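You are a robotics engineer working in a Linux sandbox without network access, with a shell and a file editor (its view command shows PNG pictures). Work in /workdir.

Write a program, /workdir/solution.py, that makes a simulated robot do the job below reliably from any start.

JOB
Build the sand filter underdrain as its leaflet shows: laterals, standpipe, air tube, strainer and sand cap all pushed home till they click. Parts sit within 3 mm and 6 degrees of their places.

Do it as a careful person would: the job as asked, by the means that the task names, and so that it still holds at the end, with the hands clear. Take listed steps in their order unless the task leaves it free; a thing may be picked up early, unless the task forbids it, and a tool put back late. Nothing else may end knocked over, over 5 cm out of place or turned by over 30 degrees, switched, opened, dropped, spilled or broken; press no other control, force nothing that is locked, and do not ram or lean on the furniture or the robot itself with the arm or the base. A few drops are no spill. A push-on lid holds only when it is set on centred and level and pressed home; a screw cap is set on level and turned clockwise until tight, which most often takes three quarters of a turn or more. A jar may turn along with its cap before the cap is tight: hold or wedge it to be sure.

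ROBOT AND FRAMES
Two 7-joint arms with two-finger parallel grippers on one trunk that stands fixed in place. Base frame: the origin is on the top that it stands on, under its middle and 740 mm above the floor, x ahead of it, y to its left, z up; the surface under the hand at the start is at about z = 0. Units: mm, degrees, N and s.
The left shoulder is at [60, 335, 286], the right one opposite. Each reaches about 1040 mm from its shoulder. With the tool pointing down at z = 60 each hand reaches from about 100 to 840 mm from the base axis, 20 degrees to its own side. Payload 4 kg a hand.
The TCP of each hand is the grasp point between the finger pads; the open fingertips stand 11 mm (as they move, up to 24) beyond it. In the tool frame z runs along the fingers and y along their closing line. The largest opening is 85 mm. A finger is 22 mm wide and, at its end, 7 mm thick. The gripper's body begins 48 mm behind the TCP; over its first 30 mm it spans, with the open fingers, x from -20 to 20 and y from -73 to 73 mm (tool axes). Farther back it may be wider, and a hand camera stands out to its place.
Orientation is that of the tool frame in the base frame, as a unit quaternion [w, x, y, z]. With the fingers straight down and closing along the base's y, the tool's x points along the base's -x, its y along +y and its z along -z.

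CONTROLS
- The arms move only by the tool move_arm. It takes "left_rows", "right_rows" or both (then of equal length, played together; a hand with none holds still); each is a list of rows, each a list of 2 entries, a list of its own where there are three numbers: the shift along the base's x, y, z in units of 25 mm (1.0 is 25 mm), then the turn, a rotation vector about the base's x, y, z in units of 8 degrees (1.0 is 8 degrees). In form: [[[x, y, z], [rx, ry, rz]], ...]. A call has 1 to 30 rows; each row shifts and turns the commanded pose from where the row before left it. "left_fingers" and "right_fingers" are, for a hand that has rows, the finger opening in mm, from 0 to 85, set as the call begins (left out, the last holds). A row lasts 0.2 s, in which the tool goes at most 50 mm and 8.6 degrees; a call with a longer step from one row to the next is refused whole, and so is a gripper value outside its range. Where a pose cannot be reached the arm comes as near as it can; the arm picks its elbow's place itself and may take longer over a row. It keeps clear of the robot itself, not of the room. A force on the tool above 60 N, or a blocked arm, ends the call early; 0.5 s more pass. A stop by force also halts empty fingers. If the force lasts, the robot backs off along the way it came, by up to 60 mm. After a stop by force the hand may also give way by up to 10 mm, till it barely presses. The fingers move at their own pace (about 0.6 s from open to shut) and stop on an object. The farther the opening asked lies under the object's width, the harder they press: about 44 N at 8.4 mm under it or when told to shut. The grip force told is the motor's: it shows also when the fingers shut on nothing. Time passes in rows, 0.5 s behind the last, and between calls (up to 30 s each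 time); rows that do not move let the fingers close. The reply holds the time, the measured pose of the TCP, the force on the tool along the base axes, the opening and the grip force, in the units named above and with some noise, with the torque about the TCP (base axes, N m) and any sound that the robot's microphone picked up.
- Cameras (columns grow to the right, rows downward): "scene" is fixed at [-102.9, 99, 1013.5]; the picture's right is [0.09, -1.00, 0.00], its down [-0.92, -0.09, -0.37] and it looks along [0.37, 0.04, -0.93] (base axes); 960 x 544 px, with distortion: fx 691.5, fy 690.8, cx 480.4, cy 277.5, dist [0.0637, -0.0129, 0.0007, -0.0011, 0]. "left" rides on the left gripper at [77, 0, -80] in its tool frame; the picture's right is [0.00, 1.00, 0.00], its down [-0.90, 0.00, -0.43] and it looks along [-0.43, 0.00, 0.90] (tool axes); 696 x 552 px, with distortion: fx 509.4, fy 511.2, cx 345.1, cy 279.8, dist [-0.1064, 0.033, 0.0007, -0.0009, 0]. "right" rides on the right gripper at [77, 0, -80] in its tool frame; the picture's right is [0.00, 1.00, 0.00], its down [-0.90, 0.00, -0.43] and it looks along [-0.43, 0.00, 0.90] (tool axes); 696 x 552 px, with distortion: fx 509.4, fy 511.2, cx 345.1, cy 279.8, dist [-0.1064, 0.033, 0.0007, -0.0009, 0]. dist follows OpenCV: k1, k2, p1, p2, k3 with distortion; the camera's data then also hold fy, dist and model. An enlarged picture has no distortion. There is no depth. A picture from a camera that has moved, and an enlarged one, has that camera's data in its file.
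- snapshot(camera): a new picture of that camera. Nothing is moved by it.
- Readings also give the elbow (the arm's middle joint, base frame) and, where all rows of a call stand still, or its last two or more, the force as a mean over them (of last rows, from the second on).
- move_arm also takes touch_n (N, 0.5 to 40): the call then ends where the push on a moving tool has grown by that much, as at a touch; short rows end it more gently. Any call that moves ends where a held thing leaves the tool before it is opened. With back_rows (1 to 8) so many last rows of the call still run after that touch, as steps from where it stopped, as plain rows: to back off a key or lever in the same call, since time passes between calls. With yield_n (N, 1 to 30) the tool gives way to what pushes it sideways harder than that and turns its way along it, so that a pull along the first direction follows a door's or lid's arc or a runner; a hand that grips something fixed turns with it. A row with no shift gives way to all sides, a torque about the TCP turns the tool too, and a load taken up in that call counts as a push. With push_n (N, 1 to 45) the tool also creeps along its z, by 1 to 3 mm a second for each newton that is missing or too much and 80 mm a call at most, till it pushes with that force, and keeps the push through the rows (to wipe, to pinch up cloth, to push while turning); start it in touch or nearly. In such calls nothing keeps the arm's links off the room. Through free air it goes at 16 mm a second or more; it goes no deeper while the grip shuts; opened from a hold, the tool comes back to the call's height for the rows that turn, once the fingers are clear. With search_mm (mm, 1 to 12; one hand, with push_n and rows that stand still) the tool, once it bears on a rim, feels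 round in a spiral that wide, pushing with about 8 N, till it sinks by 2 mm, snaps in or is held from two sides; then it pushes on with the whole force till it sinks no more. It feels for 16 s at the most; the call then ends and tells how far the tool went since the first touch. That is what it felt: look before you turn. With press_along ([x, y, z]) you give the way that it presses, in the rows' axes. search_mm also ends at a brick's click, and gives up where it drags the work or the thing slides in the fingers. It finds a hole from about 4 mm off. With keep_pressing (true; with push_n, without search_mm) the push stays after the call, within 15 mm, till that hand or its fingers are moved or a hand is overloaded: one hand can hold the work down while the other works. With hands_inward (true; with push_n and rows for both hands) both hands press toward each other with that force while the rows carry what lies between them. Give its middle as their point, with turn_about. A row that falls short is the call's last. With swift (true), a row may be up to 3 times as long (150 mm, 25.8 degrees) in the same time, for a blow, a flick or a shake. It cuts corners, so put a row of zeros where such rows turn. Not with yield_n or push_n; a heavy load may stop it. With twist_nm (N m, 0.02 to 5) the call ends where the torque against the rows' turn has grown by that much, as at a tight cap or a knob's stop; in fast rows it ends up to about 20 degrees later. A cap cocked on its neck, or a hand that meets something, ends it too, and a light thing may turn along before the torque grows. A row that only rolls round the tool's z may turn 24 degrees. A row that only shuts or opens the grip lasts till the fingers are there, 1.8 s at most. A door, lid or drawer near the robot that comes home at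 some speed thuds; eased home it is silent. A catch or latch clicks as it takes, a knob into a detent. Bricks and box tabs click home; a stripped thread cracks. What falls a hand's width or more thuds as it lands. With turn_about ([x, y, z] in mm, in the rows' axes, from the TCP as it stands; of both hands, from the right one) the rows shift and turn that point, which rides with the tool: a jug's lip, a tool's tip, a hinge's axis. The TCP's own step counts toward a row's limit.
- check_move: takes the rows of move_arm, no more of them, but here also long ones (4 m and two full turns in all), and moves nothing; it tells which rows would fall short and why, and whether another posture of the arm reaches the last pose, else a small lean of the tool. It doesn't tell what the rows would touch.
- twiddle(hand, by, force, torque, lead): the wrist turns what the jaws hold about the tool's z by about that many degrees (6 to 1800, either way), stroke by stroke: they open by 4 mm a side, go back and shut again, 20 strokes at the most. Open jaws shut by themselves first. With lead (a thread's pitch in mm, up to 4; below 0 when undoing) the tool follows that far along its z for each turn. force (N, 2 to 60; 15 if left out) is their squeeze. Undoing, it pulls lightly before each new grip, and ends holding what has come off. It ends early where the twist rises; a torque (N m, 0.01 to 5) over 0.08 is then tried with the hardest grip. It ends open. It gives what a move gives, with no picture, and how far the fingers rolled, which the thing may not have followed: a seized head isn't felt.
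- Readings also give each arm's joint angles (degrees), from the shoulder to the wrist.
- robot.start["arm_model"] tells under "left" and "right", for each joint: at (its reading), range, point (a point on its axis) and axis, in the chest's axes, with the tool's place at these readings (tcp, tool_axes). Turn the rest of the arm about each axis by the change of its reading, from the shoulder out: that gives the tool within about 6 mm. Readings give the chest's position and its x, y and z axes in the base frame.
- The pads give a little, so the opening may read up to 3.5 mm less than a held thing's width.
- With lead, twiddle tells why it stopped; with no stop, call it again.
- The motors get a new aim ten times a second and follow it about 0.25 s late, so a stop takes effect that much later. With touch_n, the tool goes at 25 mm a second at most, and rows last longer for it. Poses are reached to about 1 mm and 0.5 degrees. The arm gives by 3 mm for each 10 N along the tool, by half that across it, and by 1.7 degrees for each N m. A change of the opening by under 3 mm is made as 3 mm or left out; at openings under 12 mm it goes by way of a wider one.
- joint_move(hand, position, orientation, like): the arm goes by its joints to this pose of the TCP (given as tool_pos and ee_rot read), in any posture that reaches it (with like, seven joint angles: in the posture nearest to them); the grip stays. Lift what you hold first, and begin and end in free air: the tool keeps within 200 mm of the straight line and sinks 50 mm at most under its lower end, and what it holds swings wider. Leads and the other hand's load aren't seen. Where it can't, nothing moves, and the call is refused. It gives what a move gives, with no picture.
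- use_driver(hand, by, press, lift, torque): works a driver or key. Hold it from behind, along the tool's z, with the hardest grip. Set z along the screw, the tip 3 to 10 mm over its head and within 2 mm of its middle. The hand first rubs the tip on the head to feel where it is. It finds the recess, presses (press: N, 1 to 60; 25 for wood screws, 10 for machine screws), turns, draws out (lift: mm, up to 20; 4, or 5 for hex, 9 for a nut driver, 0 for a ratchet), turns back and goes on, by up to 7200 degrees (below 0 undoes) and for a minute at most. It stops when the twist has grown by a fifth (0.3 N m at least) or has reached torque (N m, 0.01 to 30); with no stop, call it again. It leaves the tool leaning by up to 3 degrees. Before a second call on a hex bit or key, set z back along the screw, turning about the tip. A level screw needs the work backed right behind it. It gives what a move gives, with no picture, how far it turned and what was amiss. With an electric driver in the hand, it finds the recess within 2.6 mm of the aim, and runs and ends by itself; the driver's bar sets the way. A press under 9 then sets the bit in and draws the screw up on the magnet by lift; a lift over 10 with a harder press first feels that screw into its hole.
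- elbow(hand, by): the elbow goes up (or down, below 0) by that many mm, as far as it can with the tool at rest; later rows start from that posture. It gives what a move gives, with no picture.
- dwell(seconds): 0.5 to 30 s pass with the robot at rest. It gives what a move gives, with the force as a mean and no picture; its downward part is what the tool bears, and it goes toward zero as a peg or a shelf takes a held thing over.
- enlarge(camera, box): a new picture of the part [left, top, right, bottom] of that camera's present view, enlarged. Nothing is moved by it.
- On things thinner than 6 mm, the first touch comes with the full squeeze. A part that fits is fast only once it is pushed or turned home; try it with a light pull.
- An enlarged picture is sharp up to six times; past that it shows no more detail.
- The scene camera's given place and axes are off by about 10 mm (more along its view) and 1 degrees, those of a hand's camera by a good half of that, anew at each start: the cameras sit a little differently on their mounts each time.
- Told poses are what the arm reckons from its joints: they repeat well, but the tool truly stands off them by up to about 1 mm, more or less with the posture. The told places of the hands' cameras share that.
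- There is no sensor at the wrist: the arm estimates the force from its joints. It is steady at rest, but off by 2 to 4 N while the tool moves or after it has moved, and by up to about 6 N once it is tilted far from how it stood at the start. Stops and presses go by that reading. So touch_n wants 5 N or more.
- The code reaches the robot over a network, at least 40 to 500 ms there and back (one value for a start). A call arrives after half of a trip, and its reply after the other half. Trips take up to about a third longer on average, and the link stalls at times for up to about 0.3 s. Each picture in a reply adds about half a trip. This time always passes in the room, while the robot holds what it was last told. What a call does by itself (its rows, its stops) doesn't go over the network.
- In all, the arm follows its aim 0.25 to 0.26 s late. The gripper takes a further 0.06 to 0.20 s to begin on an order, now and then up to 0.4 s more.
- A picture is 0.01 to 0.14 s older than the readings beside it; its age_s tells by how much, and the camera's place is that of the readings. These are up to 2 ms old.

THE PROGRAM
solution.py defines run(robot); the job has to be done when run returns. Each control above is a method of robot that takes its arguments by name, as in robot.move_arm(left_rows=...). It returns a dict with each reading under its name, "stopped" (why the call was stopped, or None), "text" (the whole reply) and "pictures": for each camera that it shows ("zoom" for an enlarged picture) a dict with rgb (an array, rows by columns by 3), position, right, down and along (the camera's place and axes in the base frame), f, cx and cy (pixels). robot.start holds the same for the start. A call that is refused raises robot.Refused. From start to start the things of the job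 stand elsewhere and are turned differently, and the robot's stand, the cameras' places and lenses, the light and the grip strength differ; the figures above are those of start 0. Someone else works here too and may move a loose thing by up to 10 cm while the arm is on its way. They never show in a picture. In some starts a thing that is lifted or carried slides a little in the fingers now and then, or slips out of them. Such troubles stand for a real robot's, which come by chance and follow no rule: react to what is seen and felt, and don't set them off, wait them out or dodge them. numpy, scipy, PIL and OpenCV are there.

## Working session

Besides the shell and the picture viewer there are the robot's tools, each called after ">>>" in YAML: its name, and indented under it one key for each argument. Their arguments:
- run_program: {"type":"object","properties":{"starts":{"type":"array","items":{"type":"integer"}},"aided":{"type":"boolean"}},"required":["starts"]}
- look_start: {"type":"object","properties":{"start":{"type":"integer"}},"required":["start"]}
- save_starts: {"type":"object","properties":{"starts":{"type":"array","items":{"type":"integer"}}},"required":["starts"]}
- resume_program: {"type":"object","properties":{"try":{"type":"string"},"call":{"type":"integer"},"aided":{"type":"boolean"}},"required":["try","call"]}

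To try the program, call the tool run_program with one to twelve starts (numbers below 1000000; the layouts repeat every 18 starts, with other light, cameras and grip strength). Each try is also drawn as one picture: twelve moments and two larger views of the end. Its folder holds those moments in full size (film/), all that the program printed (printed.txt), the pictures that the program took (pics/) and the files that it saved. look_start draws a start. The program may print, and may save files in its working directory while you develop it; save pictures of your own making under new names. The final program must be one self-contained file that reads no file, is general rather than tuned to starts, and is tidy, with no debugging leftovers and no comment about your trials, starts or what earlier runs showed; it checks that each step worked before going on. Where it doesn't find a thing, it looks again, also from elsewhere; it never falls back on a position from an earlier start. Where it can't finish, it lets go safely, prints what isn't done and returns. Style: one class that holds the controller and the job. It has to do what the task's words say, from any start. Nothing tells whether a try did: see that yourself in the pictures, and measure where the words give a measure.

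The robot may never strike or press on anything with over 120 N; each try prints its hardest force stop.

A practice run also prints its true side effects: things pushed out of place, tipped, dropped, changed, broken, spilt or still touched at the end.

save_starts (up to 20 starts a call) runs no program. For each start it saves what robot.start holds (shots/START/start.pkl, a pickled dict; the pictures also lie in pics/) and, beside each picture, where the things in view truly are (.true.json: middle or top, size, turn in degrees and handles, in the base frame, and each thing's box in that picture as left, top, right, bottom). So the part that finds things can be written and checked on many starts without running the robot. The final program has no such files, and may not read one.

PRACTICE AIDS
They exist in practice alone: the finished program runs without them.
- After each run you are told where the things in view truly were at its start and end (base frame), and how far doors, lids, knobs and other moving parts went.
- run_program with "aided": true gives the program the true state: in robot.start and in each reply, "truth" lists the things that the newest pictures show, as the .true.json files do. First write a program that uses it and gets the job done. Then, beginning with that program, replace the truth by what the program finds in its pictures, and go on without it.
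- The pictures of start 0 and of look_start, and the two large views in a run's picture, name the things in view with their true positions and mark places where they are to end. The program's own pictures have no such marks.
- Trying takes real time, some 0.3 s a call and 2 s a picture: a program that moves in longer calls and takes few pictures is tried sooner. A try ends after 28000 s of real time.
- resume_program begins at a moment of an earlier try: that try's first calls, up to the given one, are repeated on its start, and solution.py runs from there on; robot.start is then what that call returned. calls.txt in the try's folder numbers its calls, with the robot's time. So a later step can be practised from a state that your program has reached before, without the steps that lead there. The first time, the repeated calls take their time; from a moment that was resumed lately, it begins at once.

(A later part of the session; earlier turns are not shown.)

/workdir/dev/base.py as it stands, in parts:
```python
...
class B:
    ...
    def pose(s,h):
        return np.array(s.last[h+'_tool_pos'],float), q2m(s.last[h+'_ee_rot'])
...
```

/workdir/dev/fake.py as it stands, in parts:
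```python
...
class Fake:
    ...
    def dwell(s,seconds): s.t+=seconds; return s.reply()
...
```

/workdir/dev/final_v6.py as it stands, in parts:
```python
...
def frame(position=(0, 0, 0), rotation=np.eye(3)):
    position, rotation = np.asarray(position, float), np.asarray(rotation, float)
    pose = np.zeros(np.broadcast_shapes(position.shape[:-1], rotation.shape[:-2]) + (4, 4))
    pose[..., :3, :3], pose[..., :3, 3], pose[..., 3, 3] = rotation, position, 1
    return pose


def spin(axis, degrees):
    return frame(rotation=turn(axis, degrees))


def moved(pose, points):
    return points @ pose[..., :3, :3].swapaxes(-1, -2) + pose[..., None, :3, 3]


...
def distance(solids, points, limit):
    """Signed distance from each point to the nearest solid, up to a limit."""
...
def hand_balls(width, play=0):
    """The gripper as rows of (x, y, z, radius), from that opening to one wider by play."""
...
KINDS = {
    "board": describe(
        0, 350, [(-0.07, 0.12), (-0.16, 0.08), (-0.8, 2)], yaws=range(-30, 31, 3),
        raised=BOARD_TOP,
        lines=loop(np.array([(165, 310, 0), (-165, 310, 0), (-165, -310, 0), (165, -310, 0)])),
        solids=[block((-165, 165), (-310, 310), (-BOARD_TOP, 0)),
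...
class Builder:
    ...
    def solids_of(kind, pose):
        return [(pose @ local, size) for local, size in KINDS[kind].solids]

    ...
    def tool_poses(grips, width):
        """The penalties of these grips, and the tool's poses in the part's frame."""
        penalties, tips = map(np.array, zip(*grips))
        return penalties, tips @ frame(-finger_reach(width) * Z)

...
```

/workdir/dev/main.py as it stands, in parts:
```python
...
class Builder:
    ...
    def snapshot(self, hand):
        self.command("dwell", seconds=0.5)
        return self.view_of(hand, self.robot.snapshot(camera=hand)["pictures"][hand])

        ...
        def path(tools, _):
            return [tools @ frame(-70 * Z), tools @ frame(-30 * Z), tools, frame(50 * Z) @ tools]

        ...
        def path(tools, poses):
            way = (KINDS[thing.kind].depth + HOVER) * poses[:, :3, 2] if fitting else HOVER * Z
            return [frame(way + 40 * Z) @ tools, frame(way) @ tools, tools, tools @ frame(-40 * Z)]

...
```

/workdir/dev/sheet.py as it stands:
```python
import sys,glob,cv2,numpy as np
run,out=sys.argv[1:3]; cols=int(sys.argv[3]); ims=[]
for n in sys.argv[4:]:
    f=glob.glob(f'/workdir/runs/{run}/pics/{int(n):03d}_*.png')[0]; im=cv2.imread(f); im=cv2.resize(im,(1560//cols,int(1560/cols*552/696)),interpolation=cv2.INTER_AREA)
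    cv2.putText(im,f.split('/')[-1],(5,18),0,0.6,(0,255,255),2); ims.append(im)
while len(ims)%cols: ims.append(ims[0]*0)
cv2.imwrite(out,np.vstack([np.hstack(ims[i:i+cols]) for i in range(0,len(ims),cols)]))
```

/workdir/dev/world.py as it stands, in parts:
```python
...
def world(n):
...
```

View /tmp/a.png

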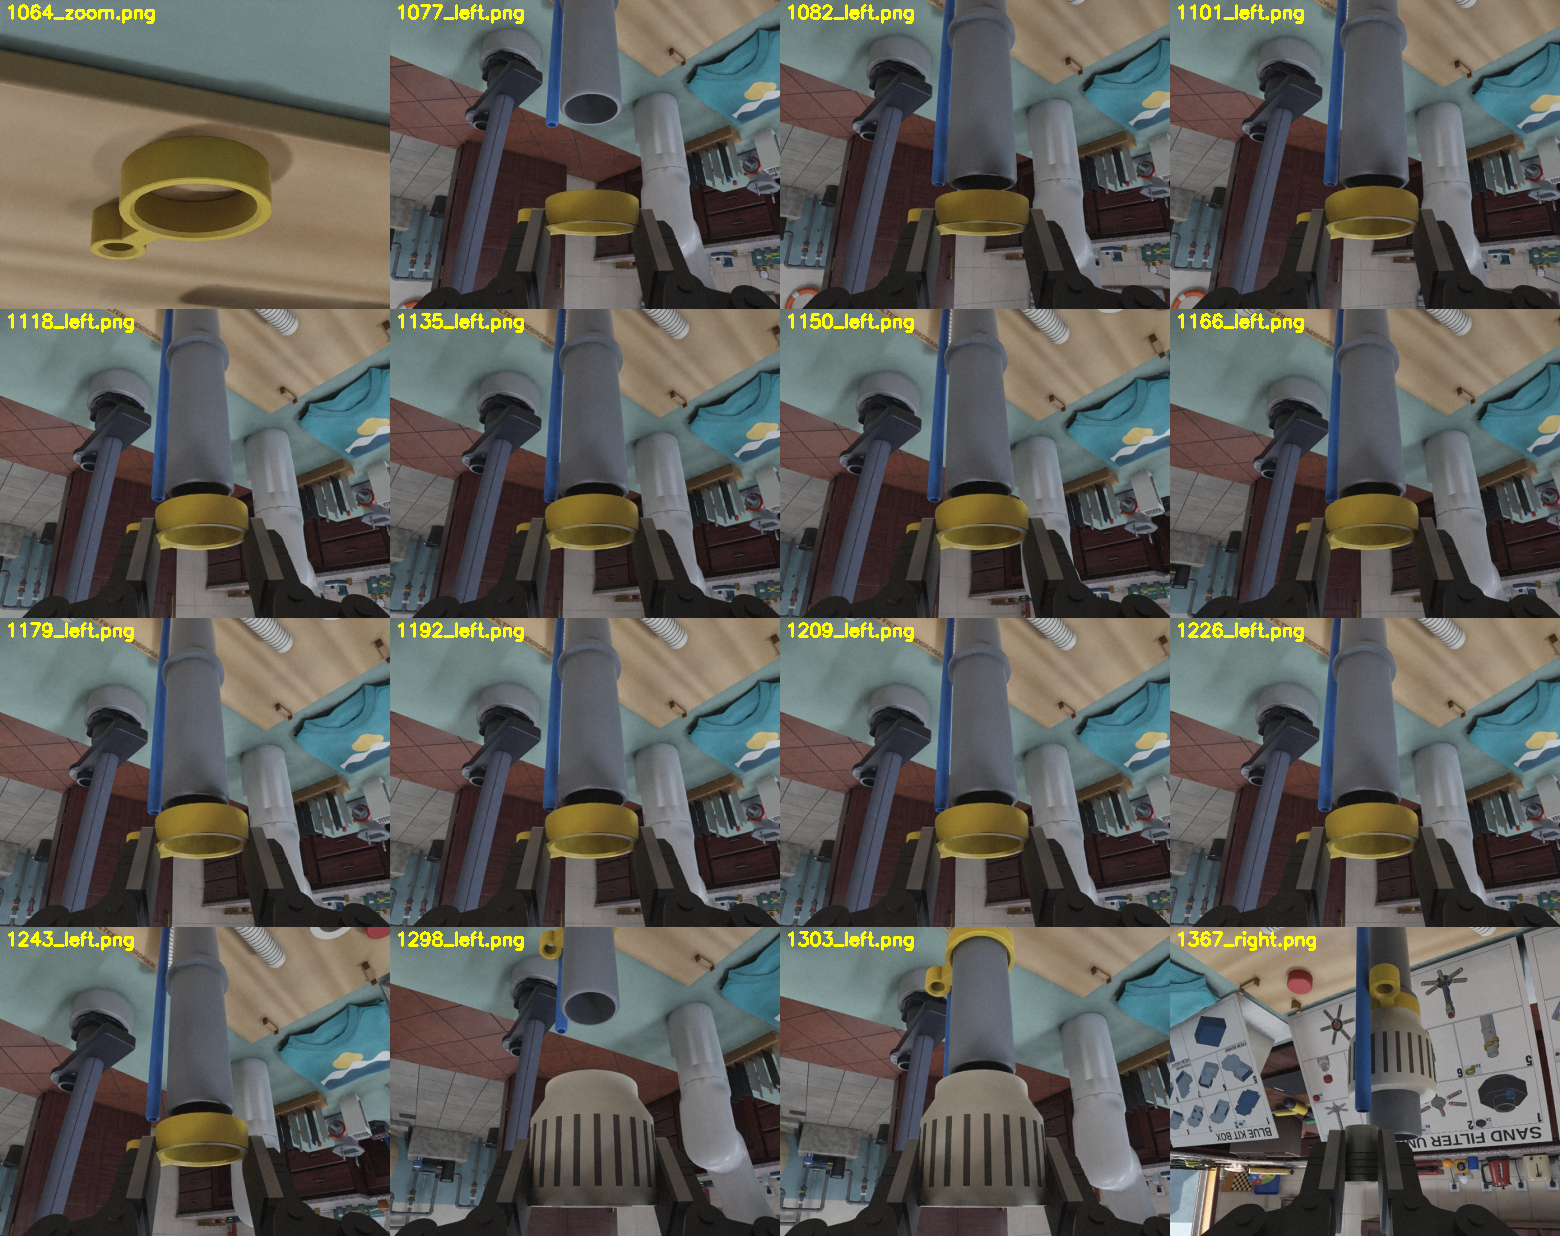

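```bash
cd /workdir; python3 - <<'E'
import glob,os
c=[l.split() for l in open('runs/038_start632/calls.txt') if 'snapshot' in l or 'enlarge' in l]
p=sorted([os.path.basename(f) for f in glob.glob('runs/038_start632/pics/*.png')],key=lambda s:int(s.split('_')[0]))
p=[x for x in p if not x.startswith('000')]
print(len(c),len(p))
print([(a[0],b) for a,b in zip(c[::-1],p[::-1])][::-1][-56:])
E
ls runs/038_start632/pics | tail -4; cat runs/038_start632/pics/1082_left.json | head -c 700; cat dev/wrap.py; cat dev/world.py
```

```text
132 132
[('661', '719_right.png'), ('666', '724_right.png'), ('697', '755_right.png'), ('705', '764_right.png'), ('706', '765_zoom.png'), ('720', '779_right.png'), ('725', '784_right.png'), ('739', '798_right.png'), ('752', '812_right.png'), ('766', '826_right.png'), ('780', '840_right.png'), ('794', '854_right.png'), ('809', '870_right.png'), ('822', '883_right.png'), ('835', '896_right.png'), ('848', '909_right.png'), ('861', '923_right.png'), ('883', '945_right.png'), ('894', '956_right.png'), ('906', '969_left.png'), ('907', '970_zoom.png'), ('918', '981_left.png'), ('930', '993_right.png'), ('931', '994_zoom.png'), ('950', '1015_right.png'), ('955', '1020_right.png'), ('983', '1049_right.png'), ('997', '1063_left.png'), ('998', '1064_zoom.png'), ('1011', '1077_left.png'), ('1016', '1082_left.png'), ('1034', '1101_left.png'), ('1051', '1118_left.png'), ('1068', '1135_left.png'), ('1083', '1150_left.png'), ('1099', '1166_left.png'), ('1111', '1179_left.png'), ('1124', '1192_left.png'), ('1141', '1209_left.png'), ('1158', '1226_left.png'), ('1175', '1243_left.png'), ('1211', '1280_left.png'), ('1217', '1286_left.png'), ('1218', '1287_zoom.png'), ('1229', '1298_left.png'), ('1234', '1303_left.png'), ('1268', '1338_left.png'), ('1279', '1349_right.png'),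 ('1280', '1350_zoom.png'), ('1292', '1362_right.png'), ('1297', '1367_right.png'), ('1317', '1387_right.png'), ('1323', '1393_right.png'), ('1324', '1394_zoom.png'), ('1335', '1406_right.png'), ('1339', '1410_right.png')]
993_right.json
993_right.png
994_zoom.json
994_zoom.png
{"position": [366.1, 139.7, 337.0], "right": [0.6453, -0.7638, -0.0116], "down": [-0.2803, -0.2509, 0.9266], "along": [-0.7106, -0.5948, -0.3759], "f": 509.4, "cx": 345.1, "cy": 279.8, "fy": 511.2, "dist": [-0.1064, 0.033, 0.0007, -0.0009, 0], "model": "radial", "age_s": 0.031}import sys,os
sys.path.insert(0,'/workdir/dev')
import main as M, harness
M.print=lambda *a:None
def run(robot):
    harness.go(robot,M)
from fake import *
import time
NAMES={'tube brace':'brace','diffuser basket':'basket','air strainer':'strainer','sand cap':'cap'}
FOUND=pickle.load(open('/workdir/dev/found.pkl','rb'))
def world(n):
    r=Fake(n); b=Builder(r); tr=truth(n)
    H=np.array([*[t for t in tr if 'hub' in t['name']][0]['centre'][:2],9.])
    b.put(b.board,frame(H+(20,0,0))); b.put(b.hub,frame(H))
    for i in range(6): b.things[2+i].pose=frame(H+(-108+52*i,180,18),turn(X,-90))
    b.things[8].pose=frame(H+(-120,-282,22),turn(Y,90)); b.things[9].pose=frame(H+(169,-60,18),turn(X,90))
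    for th in b.things[10:]:
        t=[t for t in tr if NAMES.get(t['name'])==th.kind]
        t=t[0] if t else dict(centre=H+((-120,-150,6) if th.kind=='brace' else (0,-200,25)),yaw=30,tilt=0)
        L=KINDS[th.kind].length
        th.pose=frame(t['centre'],turn(Z,t['yaw']+(-90 if t['tilt']==90 else 180))@turn(Y,t['tilt'] if t['tilt']==90 else 0))@frame((11.5*(th.kind=='brace'),0,-L/2))
        if 0<t['tilt']<90:
            c=frame(t['centre']); th.pose=c@spin(Y,-t['tilt'])@inv(c)@th.pose
    for h in OTHER: r.setq(h,b.rest_posture(h))
    b.now=r.reply()
    return r,b
```

```bash
cd /workdir; cat > solution.py <<'E'
import pickle
def run(robot):
    r=robot.snapshot(camera='right'); l=robot.snapshot(camera='left'); s=robot.snapshot(camera='scene')
    pickle.dump(dict(start={k:v for k,v in robot.start.items() if k!='pictures'},right=dict(r),left=dict(l),scene=dict(s)),open('probe.pkl','wb'))
    for rep in (r,l):
        for t in rep['truth']:
            if t['name'] in('air tube','tube brace','underdrain hub','grey standpipe'): print({k:v for k,v in t.items() if k!='box'})
    for k in ('left_tool_pos','left_ee_rot','left_width','right_tool_pos','right_ee_rot','right_width'): print(k,r[k])
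E
```

```text
(no output)
```

>>> resume_program:
  try: "038_start632"
  call: 725
  aided: true

```text
start 632: the program crashed; ended at 1126 s after 3 calls; force stops 0; side effects: ud tube is still touched; picture: runs/039_start632/film.png
truly, at the start (base frame, mm): tube brace middle [163.0, -125.0, 15.0], turned 69.0 degrees; diffuser basket middle [144.0, 11.0, 34.0], turned -167.0 degrees; slotted lateral middle [162.0, 302.0, 27.0], turned 0.0 degrees; slotted lateral middle [214.0, 302.0, 27.0], turned 0.0 degrees; slotted lateral middle [266.0, 302.0, 27.0], turned 0.0 degrees; slotted lateral middle [318.0, 302.0, 27.0], turned 0.0 degrees; slotted lateral middle [370.0, 302.0, 27.0], turned 0.0 degrees; slotted lateral middle [422.0, 302.0, 27.0], turned 0.0 degrees; grey standpipe middle [270.0, -222.0, 31.0], turned -90.0 degrees; air tube middle [439.0, -116.0, 27.0], turned 180.0 degrees; air strainer middle [98.0, 80.0, 8.0], turned 135.0 degrees; sand cap middle [391.0, -145.0, 18.0], turned 54.0 degrees; vacuum head leaflet middle [569.0, 390.0, 133.0], turned -90.0 degrees; underdrain leaflet middle [569.0, -40.0, 133.0], turned -90.0 degrees; underdrain hub middle [270.0, 60.0, 44.0], turned -90.0 degrees; orange swim shorts middle [310.0, 573.0, 9.0], its own corners (two of the hem, then the upper outer ends) [[372.0, 391.0, 4.0], [386.0, 411.0, 13.0], [464.0, 525.0, 2.0], [464.0, 514.0, 14.0]], the middle of its top edge [468.0, 704.0, 17.0], 33% lying open
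truly, at the end (base frame, mm): diffuser basket middle [351.0, -69.0, 34.0], turned -167.0 degrees; slotted lateral middle [192.0, 107.0, 39.0], turned -119.0 degrees; slotted lateral middle [272.0, 154.0, 39.0], turned 1.0 degrees; slotted lateral middle [352.0, 109.0, 39.0], turned 121.0 degrees; slotted lateral middle [274.0, -31.0, 39.0], turned -179.0 degrees; slotted lateral middle [193.0, 14.0, 39.0], turned -59.0 degrees; slotted lateral middle [353.0, 16.0, 39.0], turned -119.0 degrees; grey standpipe middle [273.0, 62.0, 175.0], turned 35.0 degrees; air tube middle [239.0, 60.0, 196.0], turned -44.0 degrees; air strainer middle [194.0, 193.0, 17.0], turned -91.0 degrees; sand cap middle [393.0, -144.0, 18.0], turned 54.0 degrees; underdrain hub middle [273.0, 62.0, 44.0], turned -89.0 degrees; underdrain board middle [292.0, 61.0, 14.0], turned -90.0 degrees; underdrain leaflet middle [569.0, -40.0, 133.0], turned -90.0 degrees; orange swim shorts middle [310.0, 573.0, 9.0], its own corners (two of the hem, then the upper outer ends) [[372.0, 391.0, 4.0], [386.0, 411.0, 13.0], [464.0, 525.0, 2.0], [464.0, 514.0, 14.0]], the middle of its top edge [468.0, 704.0, 17.0], 33% lying open; vacuum head leaflet middle [569.0, 390.0, 133.0], turned -90.0 degrees
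{'name': 'tube brace', 'centre': [165.0, -124.0, 15.0], 'size': [41.0, 64.0, 12.0], 'yaw': 69.0, 'tilt': 0, 'foot_top_z': [9.0, 21.0]}
{'name': 'grey standpipe', 'centre': [273.0, 62.0, 175.0], 'size': [39.0, 39.0, 240.0], 'yaw': 35.0, 'tilt': 0, 'foot_top_z': [55.0, 295.0]}
{'name': 'air tube', 'centre': [239.0, 60.0, 196.0], 'size': [8.0, 8.0, 232.0], 'yaw': -44.0, 'tilt': 4, 'foot_top_z': [80.0, 312.0]}
{'name': 'underdrain hub', 'centre': [273.0, 62.0, 44.0], 'size': [88.0, 102.0, 70.0], 'yaw': -89.0, 'tilt': 0, 'foot_top_z': [9.0, 79.0]}
{'name': 'tube brace', 'centre': [165.0, -124.0, 15.0], 'size': [41.0, 64.0, 12.0], 'yaw': 69.0, 'tilt': 0, 'foot_top_z': [9.0, 21.0]}
{'name': 'grey standpipe', 'centre': [273.0, 62.0, 175.0], 'size': [39.0, 39.0, 240.0], 'yaw': 35.0, 'tilt': 0, 'foot_top_z': [55.0, 295.0]}
{'name': 'air tube', 'centre': [239.0, 60.0, 196.0], 'size': [8.0, 8.0, 232.0], 'yaw': -44.0, 'tilt': 4, 'foot_top_z': [80.0, 312.0]}
{'name': 'underdrain hub', 'centre': [273.0, 62.0, 44.0], 'size': [88.0, 102.0, 70.0], 'yaw': -89.0, 'tilt': 0, 'foot_top_z': [9.0, 79.0]}
Traceback (most recent call last):
  File "solution.py", line 8, in run
    for k in ('left_tool_pos','left_ee_rot','left_width','right_tool_pos','right_ee_rot','right_width'): print(k,r[k])
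                                                                                                                 ~^^^
KeyError: 'left_tool_pos'
```

```bash
cd /workdir; cat > solution.py <<'E'
import pickle
def run(robot):
    d=robot.dwell(seconds=0.5); r=robot.snapshot(camera='right'); l=robot.snapshot(camera='left'); s=robot.snapshot(camera='scene')
    pickle.dump(dict(now=dict(d),right=dict(r),left=dict(l),scene=dict(s)),open('probe.pkl','wb'))
    for t in l['truth']:
        if t['name'] in('air tube','tube brace','underdrain hub','grey standpipe'): print({k:v for k,v in t.items() if k!='box'})
    for k in ('left_tool_pos','left_ee_rot','left_width'): print(k,d[k])
E
```

```text
(no output)
```

>>> resume_program:
  try: "038_start632"
  call: 1001
  aided: true

```text
start 632: the program ran to its end; ended at 1518 s after 4 calls; force stops 0; side effects: none; picture: runs/040_start632/film.png
truly, at the start (base frame, mm): tube brace middle [163.0, -125.0, 15.0], turned 69.0 degrees; diffuser basket middle [144.0, 11.0, 34.0], turned -167.0 degrees; slotted lateral middle [162.0, 302.0, 27.0], turned 0.0 degrees; slotted lateral middle [214.0, 302.0, 27.0], turned 0.0 degrees; slotted lateral middle [266.0, 302.0, 27.0], turned 0.0 degrees; slotted lateral middle [318.0, 302.0, 27.0], turned 0.0 degrees; slotted lateral middle [370.0, 302.0, 27.0], turned 0.0 degrees; slotted lateral middle [422.0, 302.0, 27.0], turned 0.0 degrees; grey standpipe middle [270.0, -222.0, 31.0], turned -90.0 degrees; air tube middle [439.0, -116.0, 27.0], turned 180.0 degrees; air strainer middle [98.0, 80.0, 8.0], turned 135.0 degrees; sand cap middle [391.0, -145.0, 18.0], turned 54.0 degrees; vacuum head leaflet middle [569.0, 390.0, 133.0], turned -90.0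 degrees; underdrain leaflet middle [569.0, -40.0, 133.0], turned -90.0 degrees; underdrain hub middle [270.0, 60.0, 44.0], turned -90.0 degrees; orange swim shorts middle [310.0, 573.0, 9.0], its own corners (two of the hem, then the upper outer ends) [[372.0, 391.0, 4.0], [386.0, 411.0, 13.0], [464.0, 525.0, 2.0], [464.0, 514.0, 14.0]], the middle of its top edge [468.0, 704.0, 17.0], 33% lying open
truly, at the end (base frame, mm): tube brace middle [165.0, -124.0, 15.0], turned 69.0 degrees; diffuser basket middle [351.0, -69.0, 34.0], turned -167.0 degrees; slotted lateral middle [191.0, 107.0, 39.0], turned -119.0 degrees; slotted lateral middle [271.0, 154.0, 39.0], turned 1.0 degrees; slotted lateral middle [351.0, 109.0, 39.0], turned 121.0 degrees; slotted lateral middle [273.0, -30.0, 39.0], turned -179.0 degrees; slotted lateral middle [193.0, 15.0, 39.0], turned -59.0 degrees; slotted lateral middle [353.0, 17.0, 39.0], turned -119.0 degrees; grey standpipe middle [272.0, 62.0, 175.0], turned 35.0 degrees; air tube middle [236.0, 61.0, 172.0], turned -46.0 degrees; air strainer middle [194.0, 193.0, 17.0], turned -91.0 degrees; sand cap middle [393.0, -144.0, 18.0], turned 54.0 degrees; underdrain hub middle [272.0, 62.0, 44.0], turned -89.0 degrees; underdrain board middle [292.0, 61.0, 14.0], turned -90.0 degrees; teal swim shirt middle [254.0, -419.0, 11.0], its own corners (two of the hem, then the upper outer ends) [[230.0, -299.0, 13.0], [296.0, -301.0, 9.0], [324.0, -388.0, 9.0], [182.0, -386.0, 11.0]], the middle of its top edge [252.0, -294.0, 8.0], 27% lying open; kit box leaflet middle [454.0, -460.0, 121.0], turned -90.0 degrees
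{'name': 'tube brace', 'centre': [165.0, -124.0, 15.0], 'size': [41.0, 64.0, 12.0], 'yaw': 69.0, 'tilt': 0, 'foot_top_z': [9.0, 21.0]}
{'name': 'grey standpipe', 'centre': [272.0, 62.0, 175.0], 'size': [39.0, 39.0, 240.0], 'yaw': 35.0, 'tilt': 0, 'foot_top_z': [55.0, 295.0]}
{'name': 'air tube', 'centre': [236.0, 61.0, 172.0], 'size': [8.0, 8.0, 232.0], 'yaw': -46.0, 'tilt': 0, 'foot_top_z': [56.0, 288.0]}
{'name': 'underdrain hub', 'centre': [272.0, 62.0, 44.0], 'size': [88.0, 102.0, 70.0], 'yaw': -89.0, 'tilt': 0, 'foot_top_z': [9.0, 79.0]}
left_tool_pos [147.6, -122.5, 36.4]
left_ee_rot [0.338, -0.157, 0.927, 0.055]
left_width 55.2
```

>>> resume_program:
  try: "038_start632"
  call: 1016
  aided: true

```text
start 632: the program ran to its end; ended at 1540 s after 4 calls; force stops 0; side effects: ud clip is still touched; picture: runs/041_start632/film.png
truly, at the start (base frame, mm): tube brace middle [163.0, -125.0, 15.0], turned 69.0 degrees; diffuser basket middle [144.0, 11.0, 34.0], turned -167.0 degrees; slotted lateral middle [162.0, 302.0, 27.0], turned 0.0 degrees; slotted lateral middle [214.0, 302.0, 27.0], turned 0.0 degrees; slotted lateral middle [266.0, 302.0, 27.0], turned 0.0 degrees; slotted lateral middle [318.0, 302.0, 27.0], turned 0.0 degrees; slotted lateral middle [370.0, 302.0, 27.0], turned 0.0 degrees; slotted lateral middle [422.0, 302.0, 27.0], turned 0.0 degrees; grey standpipe middle [270.0, -222.0, 31.0], turned -90.0 degrees; air tube middle [439.0, -116.0, 27.0], turned 180.0 degrees; air strainer middle [98.0, 80.0, 8.0], turned 135.0 degrees; sand cap middle [391.0, -145.0, 18.0], turned 54.0 degrees; vacuum head leaflet middle [569.0, 390.0, 133.0], turned -90.0 degrees; underdrain leaflet middle [569.0, -40.0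, 133.0], turned -90.0 degrees; underdrain hub middle [270.0, 60.0, 44.0], turned -90.0 degrees; orange swim shorts middle [310.0, 573.0, 9.0], its own corners (two of the hem, then the upper outer ends) [[372.0, 391.0, 4.0], [386.0, 411.0, 13.0], [464.0, 525.0, 2.0], [464.0, 514.0, 14.0]], the middle of its top edge [468.0, 704.0, 17.0], 33% lying open
truly, at the end (base frame, mm): tube brace middle [262.0, 62.0, 309.0], turned -90.0 degrees; diffuser basket middle [351.0, -69.0, 34.0], turned -167.0 degrees; slotted lateral middle [191.0, 107.0, 39.0], turned -119.0 degrees; slotted lateral middle [271.0, 154.0, 39.0], turned 1.0 degrees; slotted lateral middle [351.0, 109.0, 39.0], turned 121.0 degrees; slotted lateral middle [273.0, -30.0, 39.0], turned -179.0 degrees; slotted lateral middle [193.0, 15.0, 39.0], turned -59.0 degrees; slotted lateral middle [353.0, 17.0, 39.0], turned -119.0 degrees; grey standpipe middle [272.0, 62.0, 175.0], turned 35.0 degrees; air tube middle [236.0, 61.0, 172.0], turned -46.0 degrees; air strainer middle [194.0, 193.0, 17.0], turned -91.0 degrees; sand cap middle [393.0, -144.0, 18.0], turned 54.0 degrees; underdrain hub middle [272.0, 62.0, 44.0], turned -89.0 degrees; underdrain board middle [292.0, 61.0, 14.0], turned -90.0 degrees; kit box leaflet middle [454.0, -460.0, 121.0], turned -90.0 degrees; underdrain leaflet middle [569.0, -40.0, 133.0], turned -90.0 degrees
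{'name': 'tube brace', 'centre': [262.0, 62.0, 309.0], 'size': [41.0, 64.0, 12.0], 'yaw': -90.0, 'tilt': 2, 'foot_top_z': [302.0, 317.0]}
{'name': 'grey standpipe', 'centre': [272.0, 62.0, 175.0], 'size': [39.0, 39.0, 240.0], 'yaw': 35.0, 'tilt': 0, 'foot_top_z': [55.0, 295.0]}
{'name': 'air tube', 'centre': [236.0, 61.0, 172.0], 'size': [8.0, 8.0, 232.0], 'yaw': -46.0, 'tilt': 0, 'foot_top_z': [56.0, 288.0]}
{'name': 'underdrain hub', 'centre': [272.0, 62.0, 44.0], 'size': [88.0, 102.0, 70.0], 'yaw': -89.0, 'tilt': 0, 'foot_top_z': [9.0, 79.0]}
left_tool_pos [281.3, 67.4, 329.8]
left_ee_rot [0.121, 0.875, 0.324, -0.34]
left_width 40.7
```

>>> resume_program:
  try: "038_start632"
  call: 1183
  aided: true

```text
start 632: the program ran to its end; ended at 1721 s after 4 calls; force stops 0; side effects: ud clip is still touched; picture: runs/042_start632/film.png
truly, at the start (base frame, mm): tube brace middle [163.0, -125.0, 15.0], turned 69.0 degrees; diffuser basket middle [144.0, 11.0, 34.0], turned -167.0 degrees; slotted lateral middle [162.0, 302.0, 27.0], turned 0.0 degrees; slotted lateral middle [214.0, 302.0, 27.0], turned 0.0 degrees; slotted lateral middle [266.0, 302.0, 27.0], turned 0.0 degrees; slotted lateral middle [318.0, 302.0, 27.0], turned 0.0 degrees; slotted lateral middle [370.0, 302.0, 27.0], turned 0.0 degrees; slotted lateral middle [422.0, 302.0, 27.0], turned 0.0 degrees; grey standpipe middle [270.0, -222.0, 31.0], turned -90.0 degrees; air tube middle [439.0, -116.0, 27.0], turned 180.0 degrees; air strainer middle [98.0, 80.0, 8.0], turned 135.0 degrees; sand cap middle [391.0, -145.0, 18.0], turned 54.0 degrees; vacuum head leaflet middle [569.0, 390.0, 133.0], turned -90.0 degrees; underdrain leaflet middle [569.0, -40.0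, 133.0], turned -90.0 degrees; underdrain hub middle [270.0, 60.0, 44.0], turned -90.0 degrees; orange swim shorts middle [310.0, 573.0, 9.0], its own corners (two of the hem, then the upper outer ends) [[372.0, 391.0, 4.0], [386.0, 411.0, 13.0], [464.0, 525.0, 2.0], [464.0, 514.0, 14.0]], the middle of its top edge [468.0, 704.0, 17.0], 33% lying open
truly, at the end (base frame, mm): tube brace middle [263.0, 65.0, 300.0], turned -98.0 degrees; diffuser basket middle [351.0, -69.0, 34.0], turned -167.0 degrees; slotted lateral middle [190.0, 103.0, 39.0], turned -117.0 degrees; slotted lateral middle [268.0, 153.0, 39.0], turned 3.0 degrees; slotted lateral middle [350.0, 111.0, 39.0], turned 123.0 degrees; slotted lateral middle [277.0, -31.0, 39.0], turned -177.0 degrees; slotted lateral middle [195.0, 11.0, 39.0], turned -57.0 degrees; slotted lateral middle [355.0, 19.0, 39.0], turned -117.0 degrees; grey standpipe middle [272.0, 61.0, 175.0], turned 37.0 degrees; air tube middle [243.0, 60.0, 172.0], turned -42.0 degrees; air strainer middle [194.0, 193.0, 17.0], turned -91.0 degrees; sand cap middle [393.0, -144.0, 18.0], turned 54.0 degrees; underdrain hub middle [272.0, 61.0, 44.0], turned -87.0 degrees; underdrain board middle [292.0, 61.0, 14.0], turned -90.0 degrees; kit box leaflet middle [454.0, -460.0, 121.0], turned -90.0 degrees; underdrain leaflet middle [569.0, -40.0, 133.0], turned -90.0 degrees
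{'name': 'tube brace', 'centre': [263.0, 65.0, 300.0], 'size': [41.0, 64.0, 12.0], 'yaw': -98.0, 'tilt': 14, 'foot_top_z': [284.0, 315.0]}
{'name': 'grey standpipe', 'centre': [272.0, 61.0, 175.0], 'size': [39.0, 39.0, 240.0], 'yaw': 37.0, 'tilt': 0, 'foot_top_z': [55.0, 295.0]}
{'name': 'air tube', 'centre': [243.0, 60.0, 172.0], 'size': [8.0, 8.0, 232.0], 'yaw': -42.0, 'tilt': 4, 'foot_top_z': [56.0, 288.0]}
{'name': 'underdrain hub', 'centre': [272.0, 61.0, 44.0], 'size': [88.0, 102.0, 70.0], 'yaw': -87.0, 'tilt': 0, 'foot_top_z': [9.0, 79.0]}
left_tool_pos [281.1, 67.2, 318.2]
left_ee_rot [0.096, 0.91, 0.271, -0.299]
left_width 40.7
```

```bash
cd /workdir; sed -n '1173,1212p' runs/038_start632/calls.txt | tr '\n' ';'; python3 - <<'E'
import glob,os
c=sorted([os.path.basename(f) for f in glob.glob('runs/033_start308/pics/*.png')],key=lambda s:int(s.split('_')[0]))
print(c[-50:])
E
```

```text
1173 1707.0 s move_arm;1174 1708.2 s dwell;1175 1708.4 s snapshot;1176 1710.0 s move_arm;1177 1711.2 s dwell;1178 1712.1 s move_arm;1179 1713.2 s move_arm;1180 1714.2 s move_arm;1181 1715.3 s move_arm;1182 1716.4 s move_arm;1183 1717.5 s move_arm;1184 1718.6 s move_arm;1185 1719.7 s move_arm;1186 1720.8 s move_arm;1187 1721.8 s move_arm;1188 1722.9 s move_arm;1189 1724.0 s move_arm;1190 1725.1 s move_arm;1191 1726.2 s move_arm;1192 1727.3 s move_arm;1193 1728.4 s move_arm;1194 1729.5 s move_arm;1195 1730.5 s move_arm;1196 1731.6 s move_arm;1197 1732.7 s move_arm;1198 1733.8 s move_arm;1199 1734.9 s move_arm;1200 1736.0 s move_arm;1201 1737.1 s move_arm;1202 1738.2 s move_arm;1203 1739.2 s move_arm;1204 1740.3 s move_arm;1205 1741.8 s move_arm;1206 1743.1 s move_arm;1207 1745.0 s move_arm;1208 1747.3 s joint_move;1209 1749.0 s joint_move;1210 1750.2 s dwell;1211 1750.4 s snapshot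;1212 1754.0 s move_arm;['706_left.png', '716_right.png', '717_zoom.png', '730_right.png', '735_right.png', '763_right.png', '772_right.png', '773_zoom.png', '786_right.png', '791_right.png', '805_right.png', '828_right.png', '842_left.png', '843_zoom.png', '856_left.png', '861_left.png', '879_left.png', '896_left.png', '914_left.png', '932_left.png', '946_left.png', '959_left.png', '976_left.png', '1001_left.png', '1009_left.png', '1016_left.png', '1017_zoom.png', '1029_left.png', '1034_left.png', '1056_left.png', '1076_left.png', '1096_left.png', '1116_left.png', '1129_left.png', '1144_left.png', '1187_left.png', '1193_left.png', '1194_zoom.png', '1205_left.png', '1210_left.png', '1248_left.png', '1261_right.png', '1262_zoom.png', '1274_right.png', '1279_right.png', '1301_right.png', '1307_right.png', '1308_zoom.png', '1319_right.png', '1324_right.png']
```

```bash
cd /workdir; cp dev/final_v6.py solution.py; python3 dev/sheet.py 033_start308 /tmp/a.png 4 843 856 861 976 1017 1029 1034 1144; cd dev; cat > t20.py <<'E'
from world import *
r,b=world(2)
for t,s in zip(b.parts[:8],[*KINDS['lateral'].seats,KINDS['standpipe'].seats[0],KINDS['air tube'].seats[0]]): t.seat=s; t.pose=b.hub.pose@s; t.home=True
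fixed=[s for t in b.parts[6:8] for s in b.solids_of(t.kind,t.pose)]
for kind in ('brace','basket','strainer','cap'):
    sh=KINDS[kind]; pen,G=b.tool_poses(sh.grips,sh.width); home=b.hub.pose@sh.seats[0]
    for p,g in zip(pen,G):
        out=[]
        for roll in ([0] if kind=='brace' else range(0,360,45)):
            T=frame(np.outer(np.arange(0,sh.depth+10,3.),Z))@home@spin(Z,roll)@g
            out.append(tuple(round(float((distance(fixed,moved(T,B[:,:3]),B[:,3]+20)-B[:,3]).min()),1) for B in (hand_balls(sh.width),hand_balls(sh.width,7),hand_balls(sh.width,14))))
        print(kind,p,g[:3,2].round(2),out)
E
OMP_NUM_THREADS=1 python3 t20.py | cut -c1-220
```

```text
brace 0 [-0.6  0.  -0.8] [(3.9, 6.3, 9.3)]
brace 10 [-0.6  0.  -0.8] [(3.9, 6.3, 9.3)]
brace 5 [-0.6  0.2 -0.8] [(3.9, 6.3, 9.3)]
brace 15 [-0.6  0.2 -0.8] [(3.9, 6.3, 9.3)]
brace 10 [-0.6 -0.2 -0.8] [(3.9, 6.3, 9.3)]
brace 20 [-0.6 -0.2 -0.8] [(3.9, 6.3, 9.3)]
brace 15 [-0.5  0.4 -0.8] [(3.9, 6.3, 9.3)]
brace 25 [-0.5  0.4 -0.8] [(3.9, 6.3, 9.3)]
brace 20 [-0.5 -0.4 -0.8] [(3.9, 6.3, 9.3)]
brace 30 [-0.5 -0.4 -0.8] [(3.9, 6.3, 9.3)]
brace 25 [ 0.5  0.4 -0.8] [(-9.8, -7.5, -4.6)]
brace 35 [ 0.5  0.4 -0.8] [(-9.8, -7.5, -4.6)]
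brace 30 [ 0.5 -0.4 -0.8] [(-9.8, -7.5, -4.6)]
brace 40 [ 0.5 -0.4 -0.8] [(-9.8, -7.5, -4.6)]
basket 0 [ 0.  0. -1.] [(5.5, 8.9, 12.3), (5.5, 7.3, 8.9), (-5.0, -5.5, -7.0), (5.5, 7.3, 8.9), (5.5, 8.9, 12.3), (5.5, 7.3, 8.9), (-5.0, -5.5, -7.0), (5.5, 7.3, 8.9)]
basket 8 [ 0.3  0.  -0.9] [(5.2, 8.6, 12.0), (-1.4, 0.3, 2.6), (-8.5, -6.0, -6.9), (4.5, 6.2, 8.4), (5.2, 8.6, 12.0), (4.5, 6.2, 8.4), (-8.5, -6.0, -6.9), (-1.4, 0.3, 2.6)]
basket 0 [ 0.6  0.  -0.8] [(9.2, 10.4, 10.4), (-7.4, -4.4, -1.2), (-6.4, -5.4, -6.9), (6.5, 8.0, 10.0), (9.2, 12.3, 15.4), (6.5, 8.0, 10.0), (-6.4, -5.4, -6.9), (-7.4, -4.4, -1.2)]
basket 8 [ 0.8  0.  -0.6] [(9.1, 9.1, 9.1), (-8.6, -5.3, -1.8), (-6.9, -5.4, -6.9), (6.6, 8.0, 10.0), (10.0, 13.5, 17.0), (6.6, 8.0, 10.0), (-6.9, -5.4, -6.9), (-8.6, -5.3, -1.8)]
basket 16 [ 0.5  0.  -0.9] [(6.5, 9.8, 13.1), (-8.2, -5.1, -1.7), (-7.8, -5.8, -6.6), (6.4, 7.8, 9.9), (6.5, 9.8, 13.1), (6.4, 7.8, 9.9), (-7.8, -5.8, -6.6), (-8.2, -5.1, -1.7)]
strainer 0 [ 0.7  0.  -0.7] [(4.2, 7.5, 10.9), (4.2, 6.0, 4.8), (-0.8, -3.8, -4.2), (-5.4, -5.5, -4.7), (-1.6, 0.8, 3.0), (-5.4, -5.5, -4.7), (-0.8, -3.8, -4.2), (4.2, 6.0, 4.8)]
strainer 8 [ 0.6  0.  -0.8] [(4.8, 8.0, 11.3), (4.8, 5.9, 4.7), (-0.1, -1.9, -3.6), (-5.6, -5.3, -4.4), (0.5, 2.3, 4.5), (-5.6, -5.3, -4.4), (-0.1, -1.9, -3.6), (4.8, 5.9, 4.7)]
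strainer 16 [ 0.8  0.  -0.6] [(3.9, 7.3, 10.7), (3.9, 6.0, 4.8), (-0.7, -4.0, -5.4), (-5.1, -6.2, -5.4), (-3.7, -3.6, -0.4), (-5.1, -6.2, -5.4), (-0.7, -4.0, -5.4), (3.9, 6.0, 4.8)]
strainer 0 [ 0.  0. -1.] [(4.6, 7.8, 11.1), (2.3, 0.3, -1.2), (0.3, -1.0, -2.5), (2.3, 0.3, -1.2), (4.6, 7.8, 11.1), (2.3, 0.3, -1.2), (0.3, -1.0, -2.5), (2.3, 0.3, -1.2)]
cap 0 [ 0.  0. -1.] [(3.5, 7.0, 10.5), (3.5, 7.0, 10.2), (3.1, 1.0, -2.5), (3.5, 7.0, 10.2), (3.5, 7.0, 10.5), (3.5, 7.0, 10.2), (3.1, 1.0, -2.5), (3.5, 7.0, 10.2)]
cap 8 [ 0.3  0.  -0.9] [(3.5, 7.0, 10.5), (3.5, 7.0, 10.5), (3.5, 1.1, -2.4), (3.5, 5.5, 6.3), (3.5, 7.0, 10.5), (3.5, 5.5, 6.3), (3.5, 1.1, -2.4), (3.5, 7.0, 10.5)]
cap 0 [ 0.6  0.  -0.8] [(3.5, 7.0, 10.5), (3.5, 5.9, 6.7), (3.3, 1.0, -2.4), (3.5, 7.0, 10.5), (3.5, 7.0, 10.5), (3.5, 7.0, 10.5), (3.3, 1.0, -2.4), (3.5, 5.9, 6.7)]
```

View /tmp/a.png

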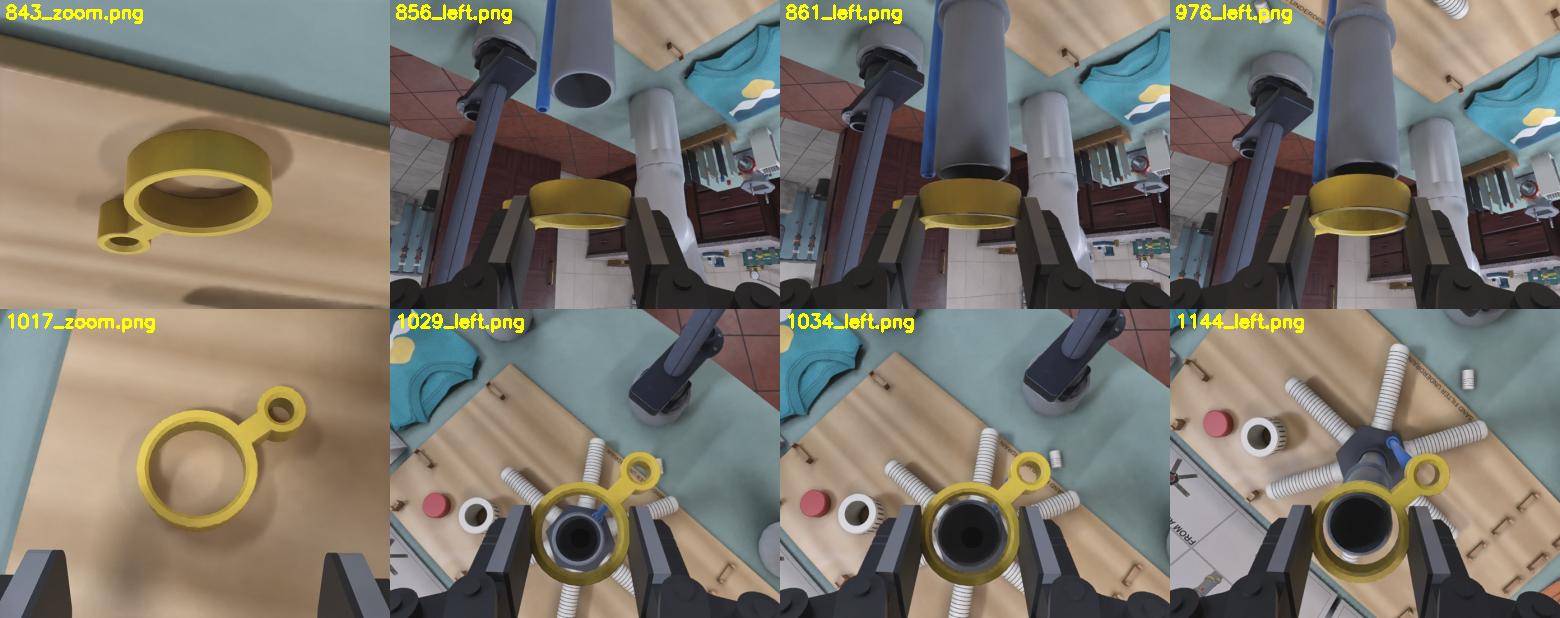

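```bash
cd /workdir; for f in runs/0{2,3}*_start*/log.txt; do n=$(grep -c "drive brace" $f); [ $n -gt 0 ] && echo "$(echo $f | cut -d/ -f2) L$(( $(echo $f | sed -E 's/.*start([0-9]+).*/\1/') % 18 )) tries=$n $(grep 'grasp brace' $f | tail -1 | cut -c25-90) | $(grep 'drive brace' $f | head -1 | cut -c27-150)"; done | cut -c1-250
```

```text
020_start0 L0 tries=1 right cost 97 lean 50 q[ 28  45   0 101 -25  70 158] | v right silent end 0.1/9 str 52 : 86.7/1(0.4,1) 84.1/0(0.6,1) 0.1/4(0.5,1) 0.1/6(0.6,1) 0.1/9(0.6,1) 1.5/-1(0.9,1)
020_start1 L1 tries=1 left cost 105 lean 50 q[ 24  42   0 107 -68  42 132] | v left silent end 0.0/10 str 55 : 86.9/1(0.4,0) 85.1/1(0.4,1) 83.7/1(0.4,0) 75.3/4(0.3,2) 73.4/4(0.4,2) 72.2/3(0.2,2) 71.1/4
020_start2 L2 tries=1 left cost 140 lean 50 q[ 91  54 -25  83  49  83  26] | v left silent end 0.2/10 str 60 : 88.6/1(0.5,1) 87.8/1(0.5,1) 85.0/2(0.6,1) 0.2/7(1.3,1) 0.2/10(1.4,1) 1.9/2(0.8,0)
020_start7 L7 tries=1 right cost 94 lean 50 q[ 33  41   0 110 -29  64 159] | v right silent end -0.3/11 str 53 : 87.8/1(1.5,0) 84.3/-0(1.2,0) -0.2/5(0.5,0) -0.3/9(0.5,1) -0.3/11(0.5,0) 1.7/-0(0.7,2)
021_start2 L2 tries=1 left cost 142 lean 50 q[ 91  54 -25  83  49  83  26] | v left silent end -0.3/11 str 60 : 87.7/0(0.6,2) 85.3/-0(0.8,2) -0.3/6(0.9,3) -0.3/9(0.9,3) -0.3/11(0.7,2) 1.1/1(0.6,3)
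022_start112 L4 tries=1 right cost 101 lean 50 q[ 30  51 -26  94  -1  74 147] | v right silent end 0.2/9 str 50 : 87.0/1(0.5,0) 84.8/0(0.6,1) 0.3/7(0.9,0) 0.3/9(1.0,0) 2.1/-0(0.9,1)
022_start113 L5 tries=1 right cost 96 lean 50 q[41 60  0 63  6 97  8] | v right silent end -0.0/11 str 57 : 86.5/-1(0.6,2) 84.0/0(0.5,2) 0.1/4(0.3,0) -0.0/7(0.4,1) -0.0/11(0.4,1) 1.1/-2(1.0,3)
022_start114 L6 tries=1 right cost 98 lean 50 q[ 18  39   0 116 -27  61 -17] | v right silent end 0.3/11 str 60 : 87.2/0(0.5,1) 85.0/-0(0.7,1) 0.4/6(0.3,1) 0.3/7(0.1,1) 0.3/11(0.4,2) 1.0/-1(0.4,2)
022_start116 L8 tries=1 right cost 117 lean 50 q[  68   60   23   66   -1   92 -149] | v right silent end -0.3/12 str 53 : 86.8/0(0.6,1) 84.2/-1(0.2,2) -0.2/6(0.5,1) -0.3/8(0.5,1) -0.3/12(0.4,2) 0.4/-0(0.6,2)
022_start118 L10 tries=1 left cost 90 lean 50 q[ 25  51   0  86 -44  64 132] | v left silent end -0.3/11 str 52 : 88.5/-0(0.4,0) 85.8/-1(0.3,1) 83.8/-0(0.8,1) -0.3/8(1.2,1) -0.3/11(0.9,0) 0.9/-1(0.9,1)
022_start119 L11 tries=1 left cost 97 lean 50 q[ 41  49   0  89 -37  69 141] | v left silent end -0.1/13 str 50 : 88.5/1(0.3,1) 86.7/1(0.3,2) 85.0/1(0.4,1) 0.0/5(0.4,1) -0.1/8(0.4,1) -0.1/13(0.7,2) 1.0/2
022_start120 L12 tries=1 right cost 97 lean 50 q[ 42  64   0  53  -1 103  -1] | v right silent end -0.2/11 str 57 : 88.6/-1(0.6,1) 86.7/1(1.0,2) 84.8/-0(0.7,1) -0.2/7(0.1,0) -0.2/7(0.2,1) -0.2/11(0.2,2) 0
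022_start121 L13 tries=1 left cost 102 lean 50 q[ 43  51   0  84 -24  79 154] | v left silent end -0.1/12 str 51 : 86.5/-0(0.3,0) 84.5/0(0.5,1) -0.1/6(0.5,0) -0.1/12(0.5,0) 1.0/-1(0.5,0)
022_start122 L14 tries=1 right cost 91 lean 50 q[ 32  41   0 110 -29  64 -21] | v right silent end -0.0/10 str 53 : 86.4/-1(0.8,1) 84.0/-0(0.6,1) 0.1/4(0.5,1) 0.0/6(0.5,2) 0.0/10(0.6,2) 0.9/0(1.1,2)
022_start125 L17 tries=1 right cost 91 lean 50 q[ 32  47   0  94 -60  47 123] | v right silent end -0.3/9 str 54 : 88.0/-2(0.4,2) 85.2/-0(0.2,2) -0.3/5(0.9,1) -0.3/9(0.8,1) 1.6/-1(0.8,2)
029_start216 L0 tries=1 right cost 95 lean 50 q[ 30  46   0  99 -26  71 156] | v right silent end -0.2/10 str 51 : 88.4/0(1.1,2) 85.8/1(0.3,3) -0.2/5(0.3,1) -0.2/7(0.2,1) -0.2/10(0.2,1) 1.8/-0(1.0,2)
029_start217 L1 tries=1 left cost 94 lean 50 q[ 42  50   0  86 -38  69 140] | v left silent end 0.0/10 str 55 : 86.8/1(0.6,2) 85.3/-1(0.1,2) 0.0/7(0.5,1) 0.0/10(0.5,1) 0.7/-2(0.8,2)
029_start218 L2 tries=1 left cost 142 lean 50 q[ 92  55 -25  82  49  83  26] | v left silent end 0.0/11 str 61 : 86.7/-1(0.5,1) 83.8/-1(0.4,1) 0.1/6(0.6,1) 0.1/11(0.6,1) 1.0/-0(0.7,0)
029_start219 L3 tries=1 left cost 106 lean 50 q[ 26  41   0 110 -71  41 135] | v left silent end -0.3/12 str 55 : 86.5/1(0.5,1) 84.3/0(0.6,1) -0.2/6(0.8,2) -0.3/8(0.7,2) -0.3/12(0.6,2) 0.4/1(1.0,0)
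029_start220 L4 tries=1 right cost 103 lean 50 q[ 30  51 -26  95  -1  73 147] | v right silent end -0.0/9 str 53 : 86.3/-1(0.6,2) 0.1/4(0.6,2) 0.1/8(0.6,2) -0.0/9(0.6,3) 1.9/-1(0.5,1)
029_start223 L7 tries=1 left cost 101 lean 50 q[ 40  44   0 102 -39  63 147] | v left silent end -0.0/12 str 53 : 87.1/-0(0.7,2) 84.2/0(0.5,2) 0.1/4(0.8,2) -0.0/9(1.1,3) -0.0/12(1.2,3) 1.6/-2(2.1,2)
029_start224 L8 tries=1 right cost 116 lean 50 q[  68   60   23   66   -1   92 -149] | v right silent end -0.2/9 str 54 : 86.2/-1(0.8,1) 83.5/-0(0.6,1) -0.1/5(0.4,1) -0.1/7(0.4,1) -0.2/9(0.5,2) 2.0/-1(1.1,0)
029_start225 L9 tries=1 right cost 101 lean 50 q[ 46  63   0  55   3 102   3] | v right silent end -0.1/10 str 54 : 87.0/0(0.1,2) 84.7/-0(0.3,1) -0.0/4(0.3,1) -0.0/5(0.4,1) -0.0/9(0.2,2) -0.1/10(0.3,1) 0.
029_start228 L12 tries=1 left cost 101 lean 50 q[ 21  44   0 103 -52  54 138] | v left silent end -0.1/12 str 58 : 88.0/1(0.7,1) 85.5/1(0.6,1) -0.0/6(0.5,1) -0.1/12(0.5,1) 1.4/1(0.9,1)
029_start230 L14 tries=1 right cost 91 lean 50 q[ 32  41   0 110 -29  64 -21] | v right silent end 0.1/10 str 53 : 88.5/-1(0.4,2) 86.2/-0(0.7,2) 84.0/-2(0.8,1) 0.2/5(0.6,1) 0.2/9(0.6,1) 0.1/10(0.5,1) 0.7/
029_start232 L16 tries=1 right cost 117 lean 50 q[  68   60   23   67   -1   92 -149] | v right silent end -0.1/10 str 54 : 87.5/0(0.5,0) 84.5/2(0.2,2) -0.1/7(0.8,1) -0.1/10(0.8,2) 1.9/1(1.7,1)
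032_start231 L15 tries=1 left cost 101 lean 50 q[  7  41   0 111 -19  66 -14] | v left silent end 0.0/10 str 52 : 88.0/1(0.5,0) 86.0/1(0.5,1) 0.0/6(0.9,1) 0.0/10(0.9,1) 1.5/1(0.3,1)
034_start308 L2 tries=1 left cost 140 lean 50 q[ 92  55 -25  82  49  83  26] | v left silent end -0.1/10 str 61 : 86.3/2(0.4,3) 85.4/1(0.5,3) 84.2/0(0.8,3) -0.1/8(0.5,2) -0.1/10(0.5,3) 2.3/-0(0.3,2)
037_start500 L14 tries=1 right cost 92 lean 50 q[ 33  41   0 111 -29  63 -21] | v right silent end -0.1/11 str 53 : 87.9/1(0.3,0) 86.3/2(0.7,1) 85.3/1(0.4,0) 83.4/1(0.2,0) -0.1/5(0.5,3) -0.1/7(0.7,3) -0.0
037_start502 L16 tries=1 right cost 82 lean 50 q[41 50  0 86 -1 84 -1] | v right silent end -0.1/10 str 53 : 86.4/-1(0.4,1) 84.0/-1(0.2,2) -0.1/4(0.2,1) -0.1/8(0.3,2) -0.1/10(0.2,2) 0.7/-0(1.0,2)
037_start503 L17 tries=1 right cost 94 lean 50 q[ 49  57   0  70 -37  76 132] | v right silent end 0.0/11 str 60 : 86.6/2(0.9,2) 85.5/1(0.2,1) 84.6/1(0.2,1) 0.1/5(0.5,1) 0.0/9(0.5,1) -0.1/11(0.1,1) 2.0/0(
037_start511 L7 tries=1 right cost 96 lean 50 q[ 32  41   0 111 -29  63 159] | v right silent end 0.0/11 str 54 : 86.0/1(0.3,1) 83.6/1(1.0,1) 0.1/6(1.1,2) 0.1/8(1.1,2) 0.1/11(1.0,2) 2.0/-1(0.8,3)
037_start516 L12 tries=1 right cost 108 lean 50 q[ 85  39   0 118  36  57  22] | v right silent end 0.2/11 str 55 : 86.7/1(0.2,1) 84.8/1(0.2,1) 0.3/5(0.7,1) 0.2/9(0.8,1) 0.2/11(0.8,1) 1.8/-0(0.7,0)
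```

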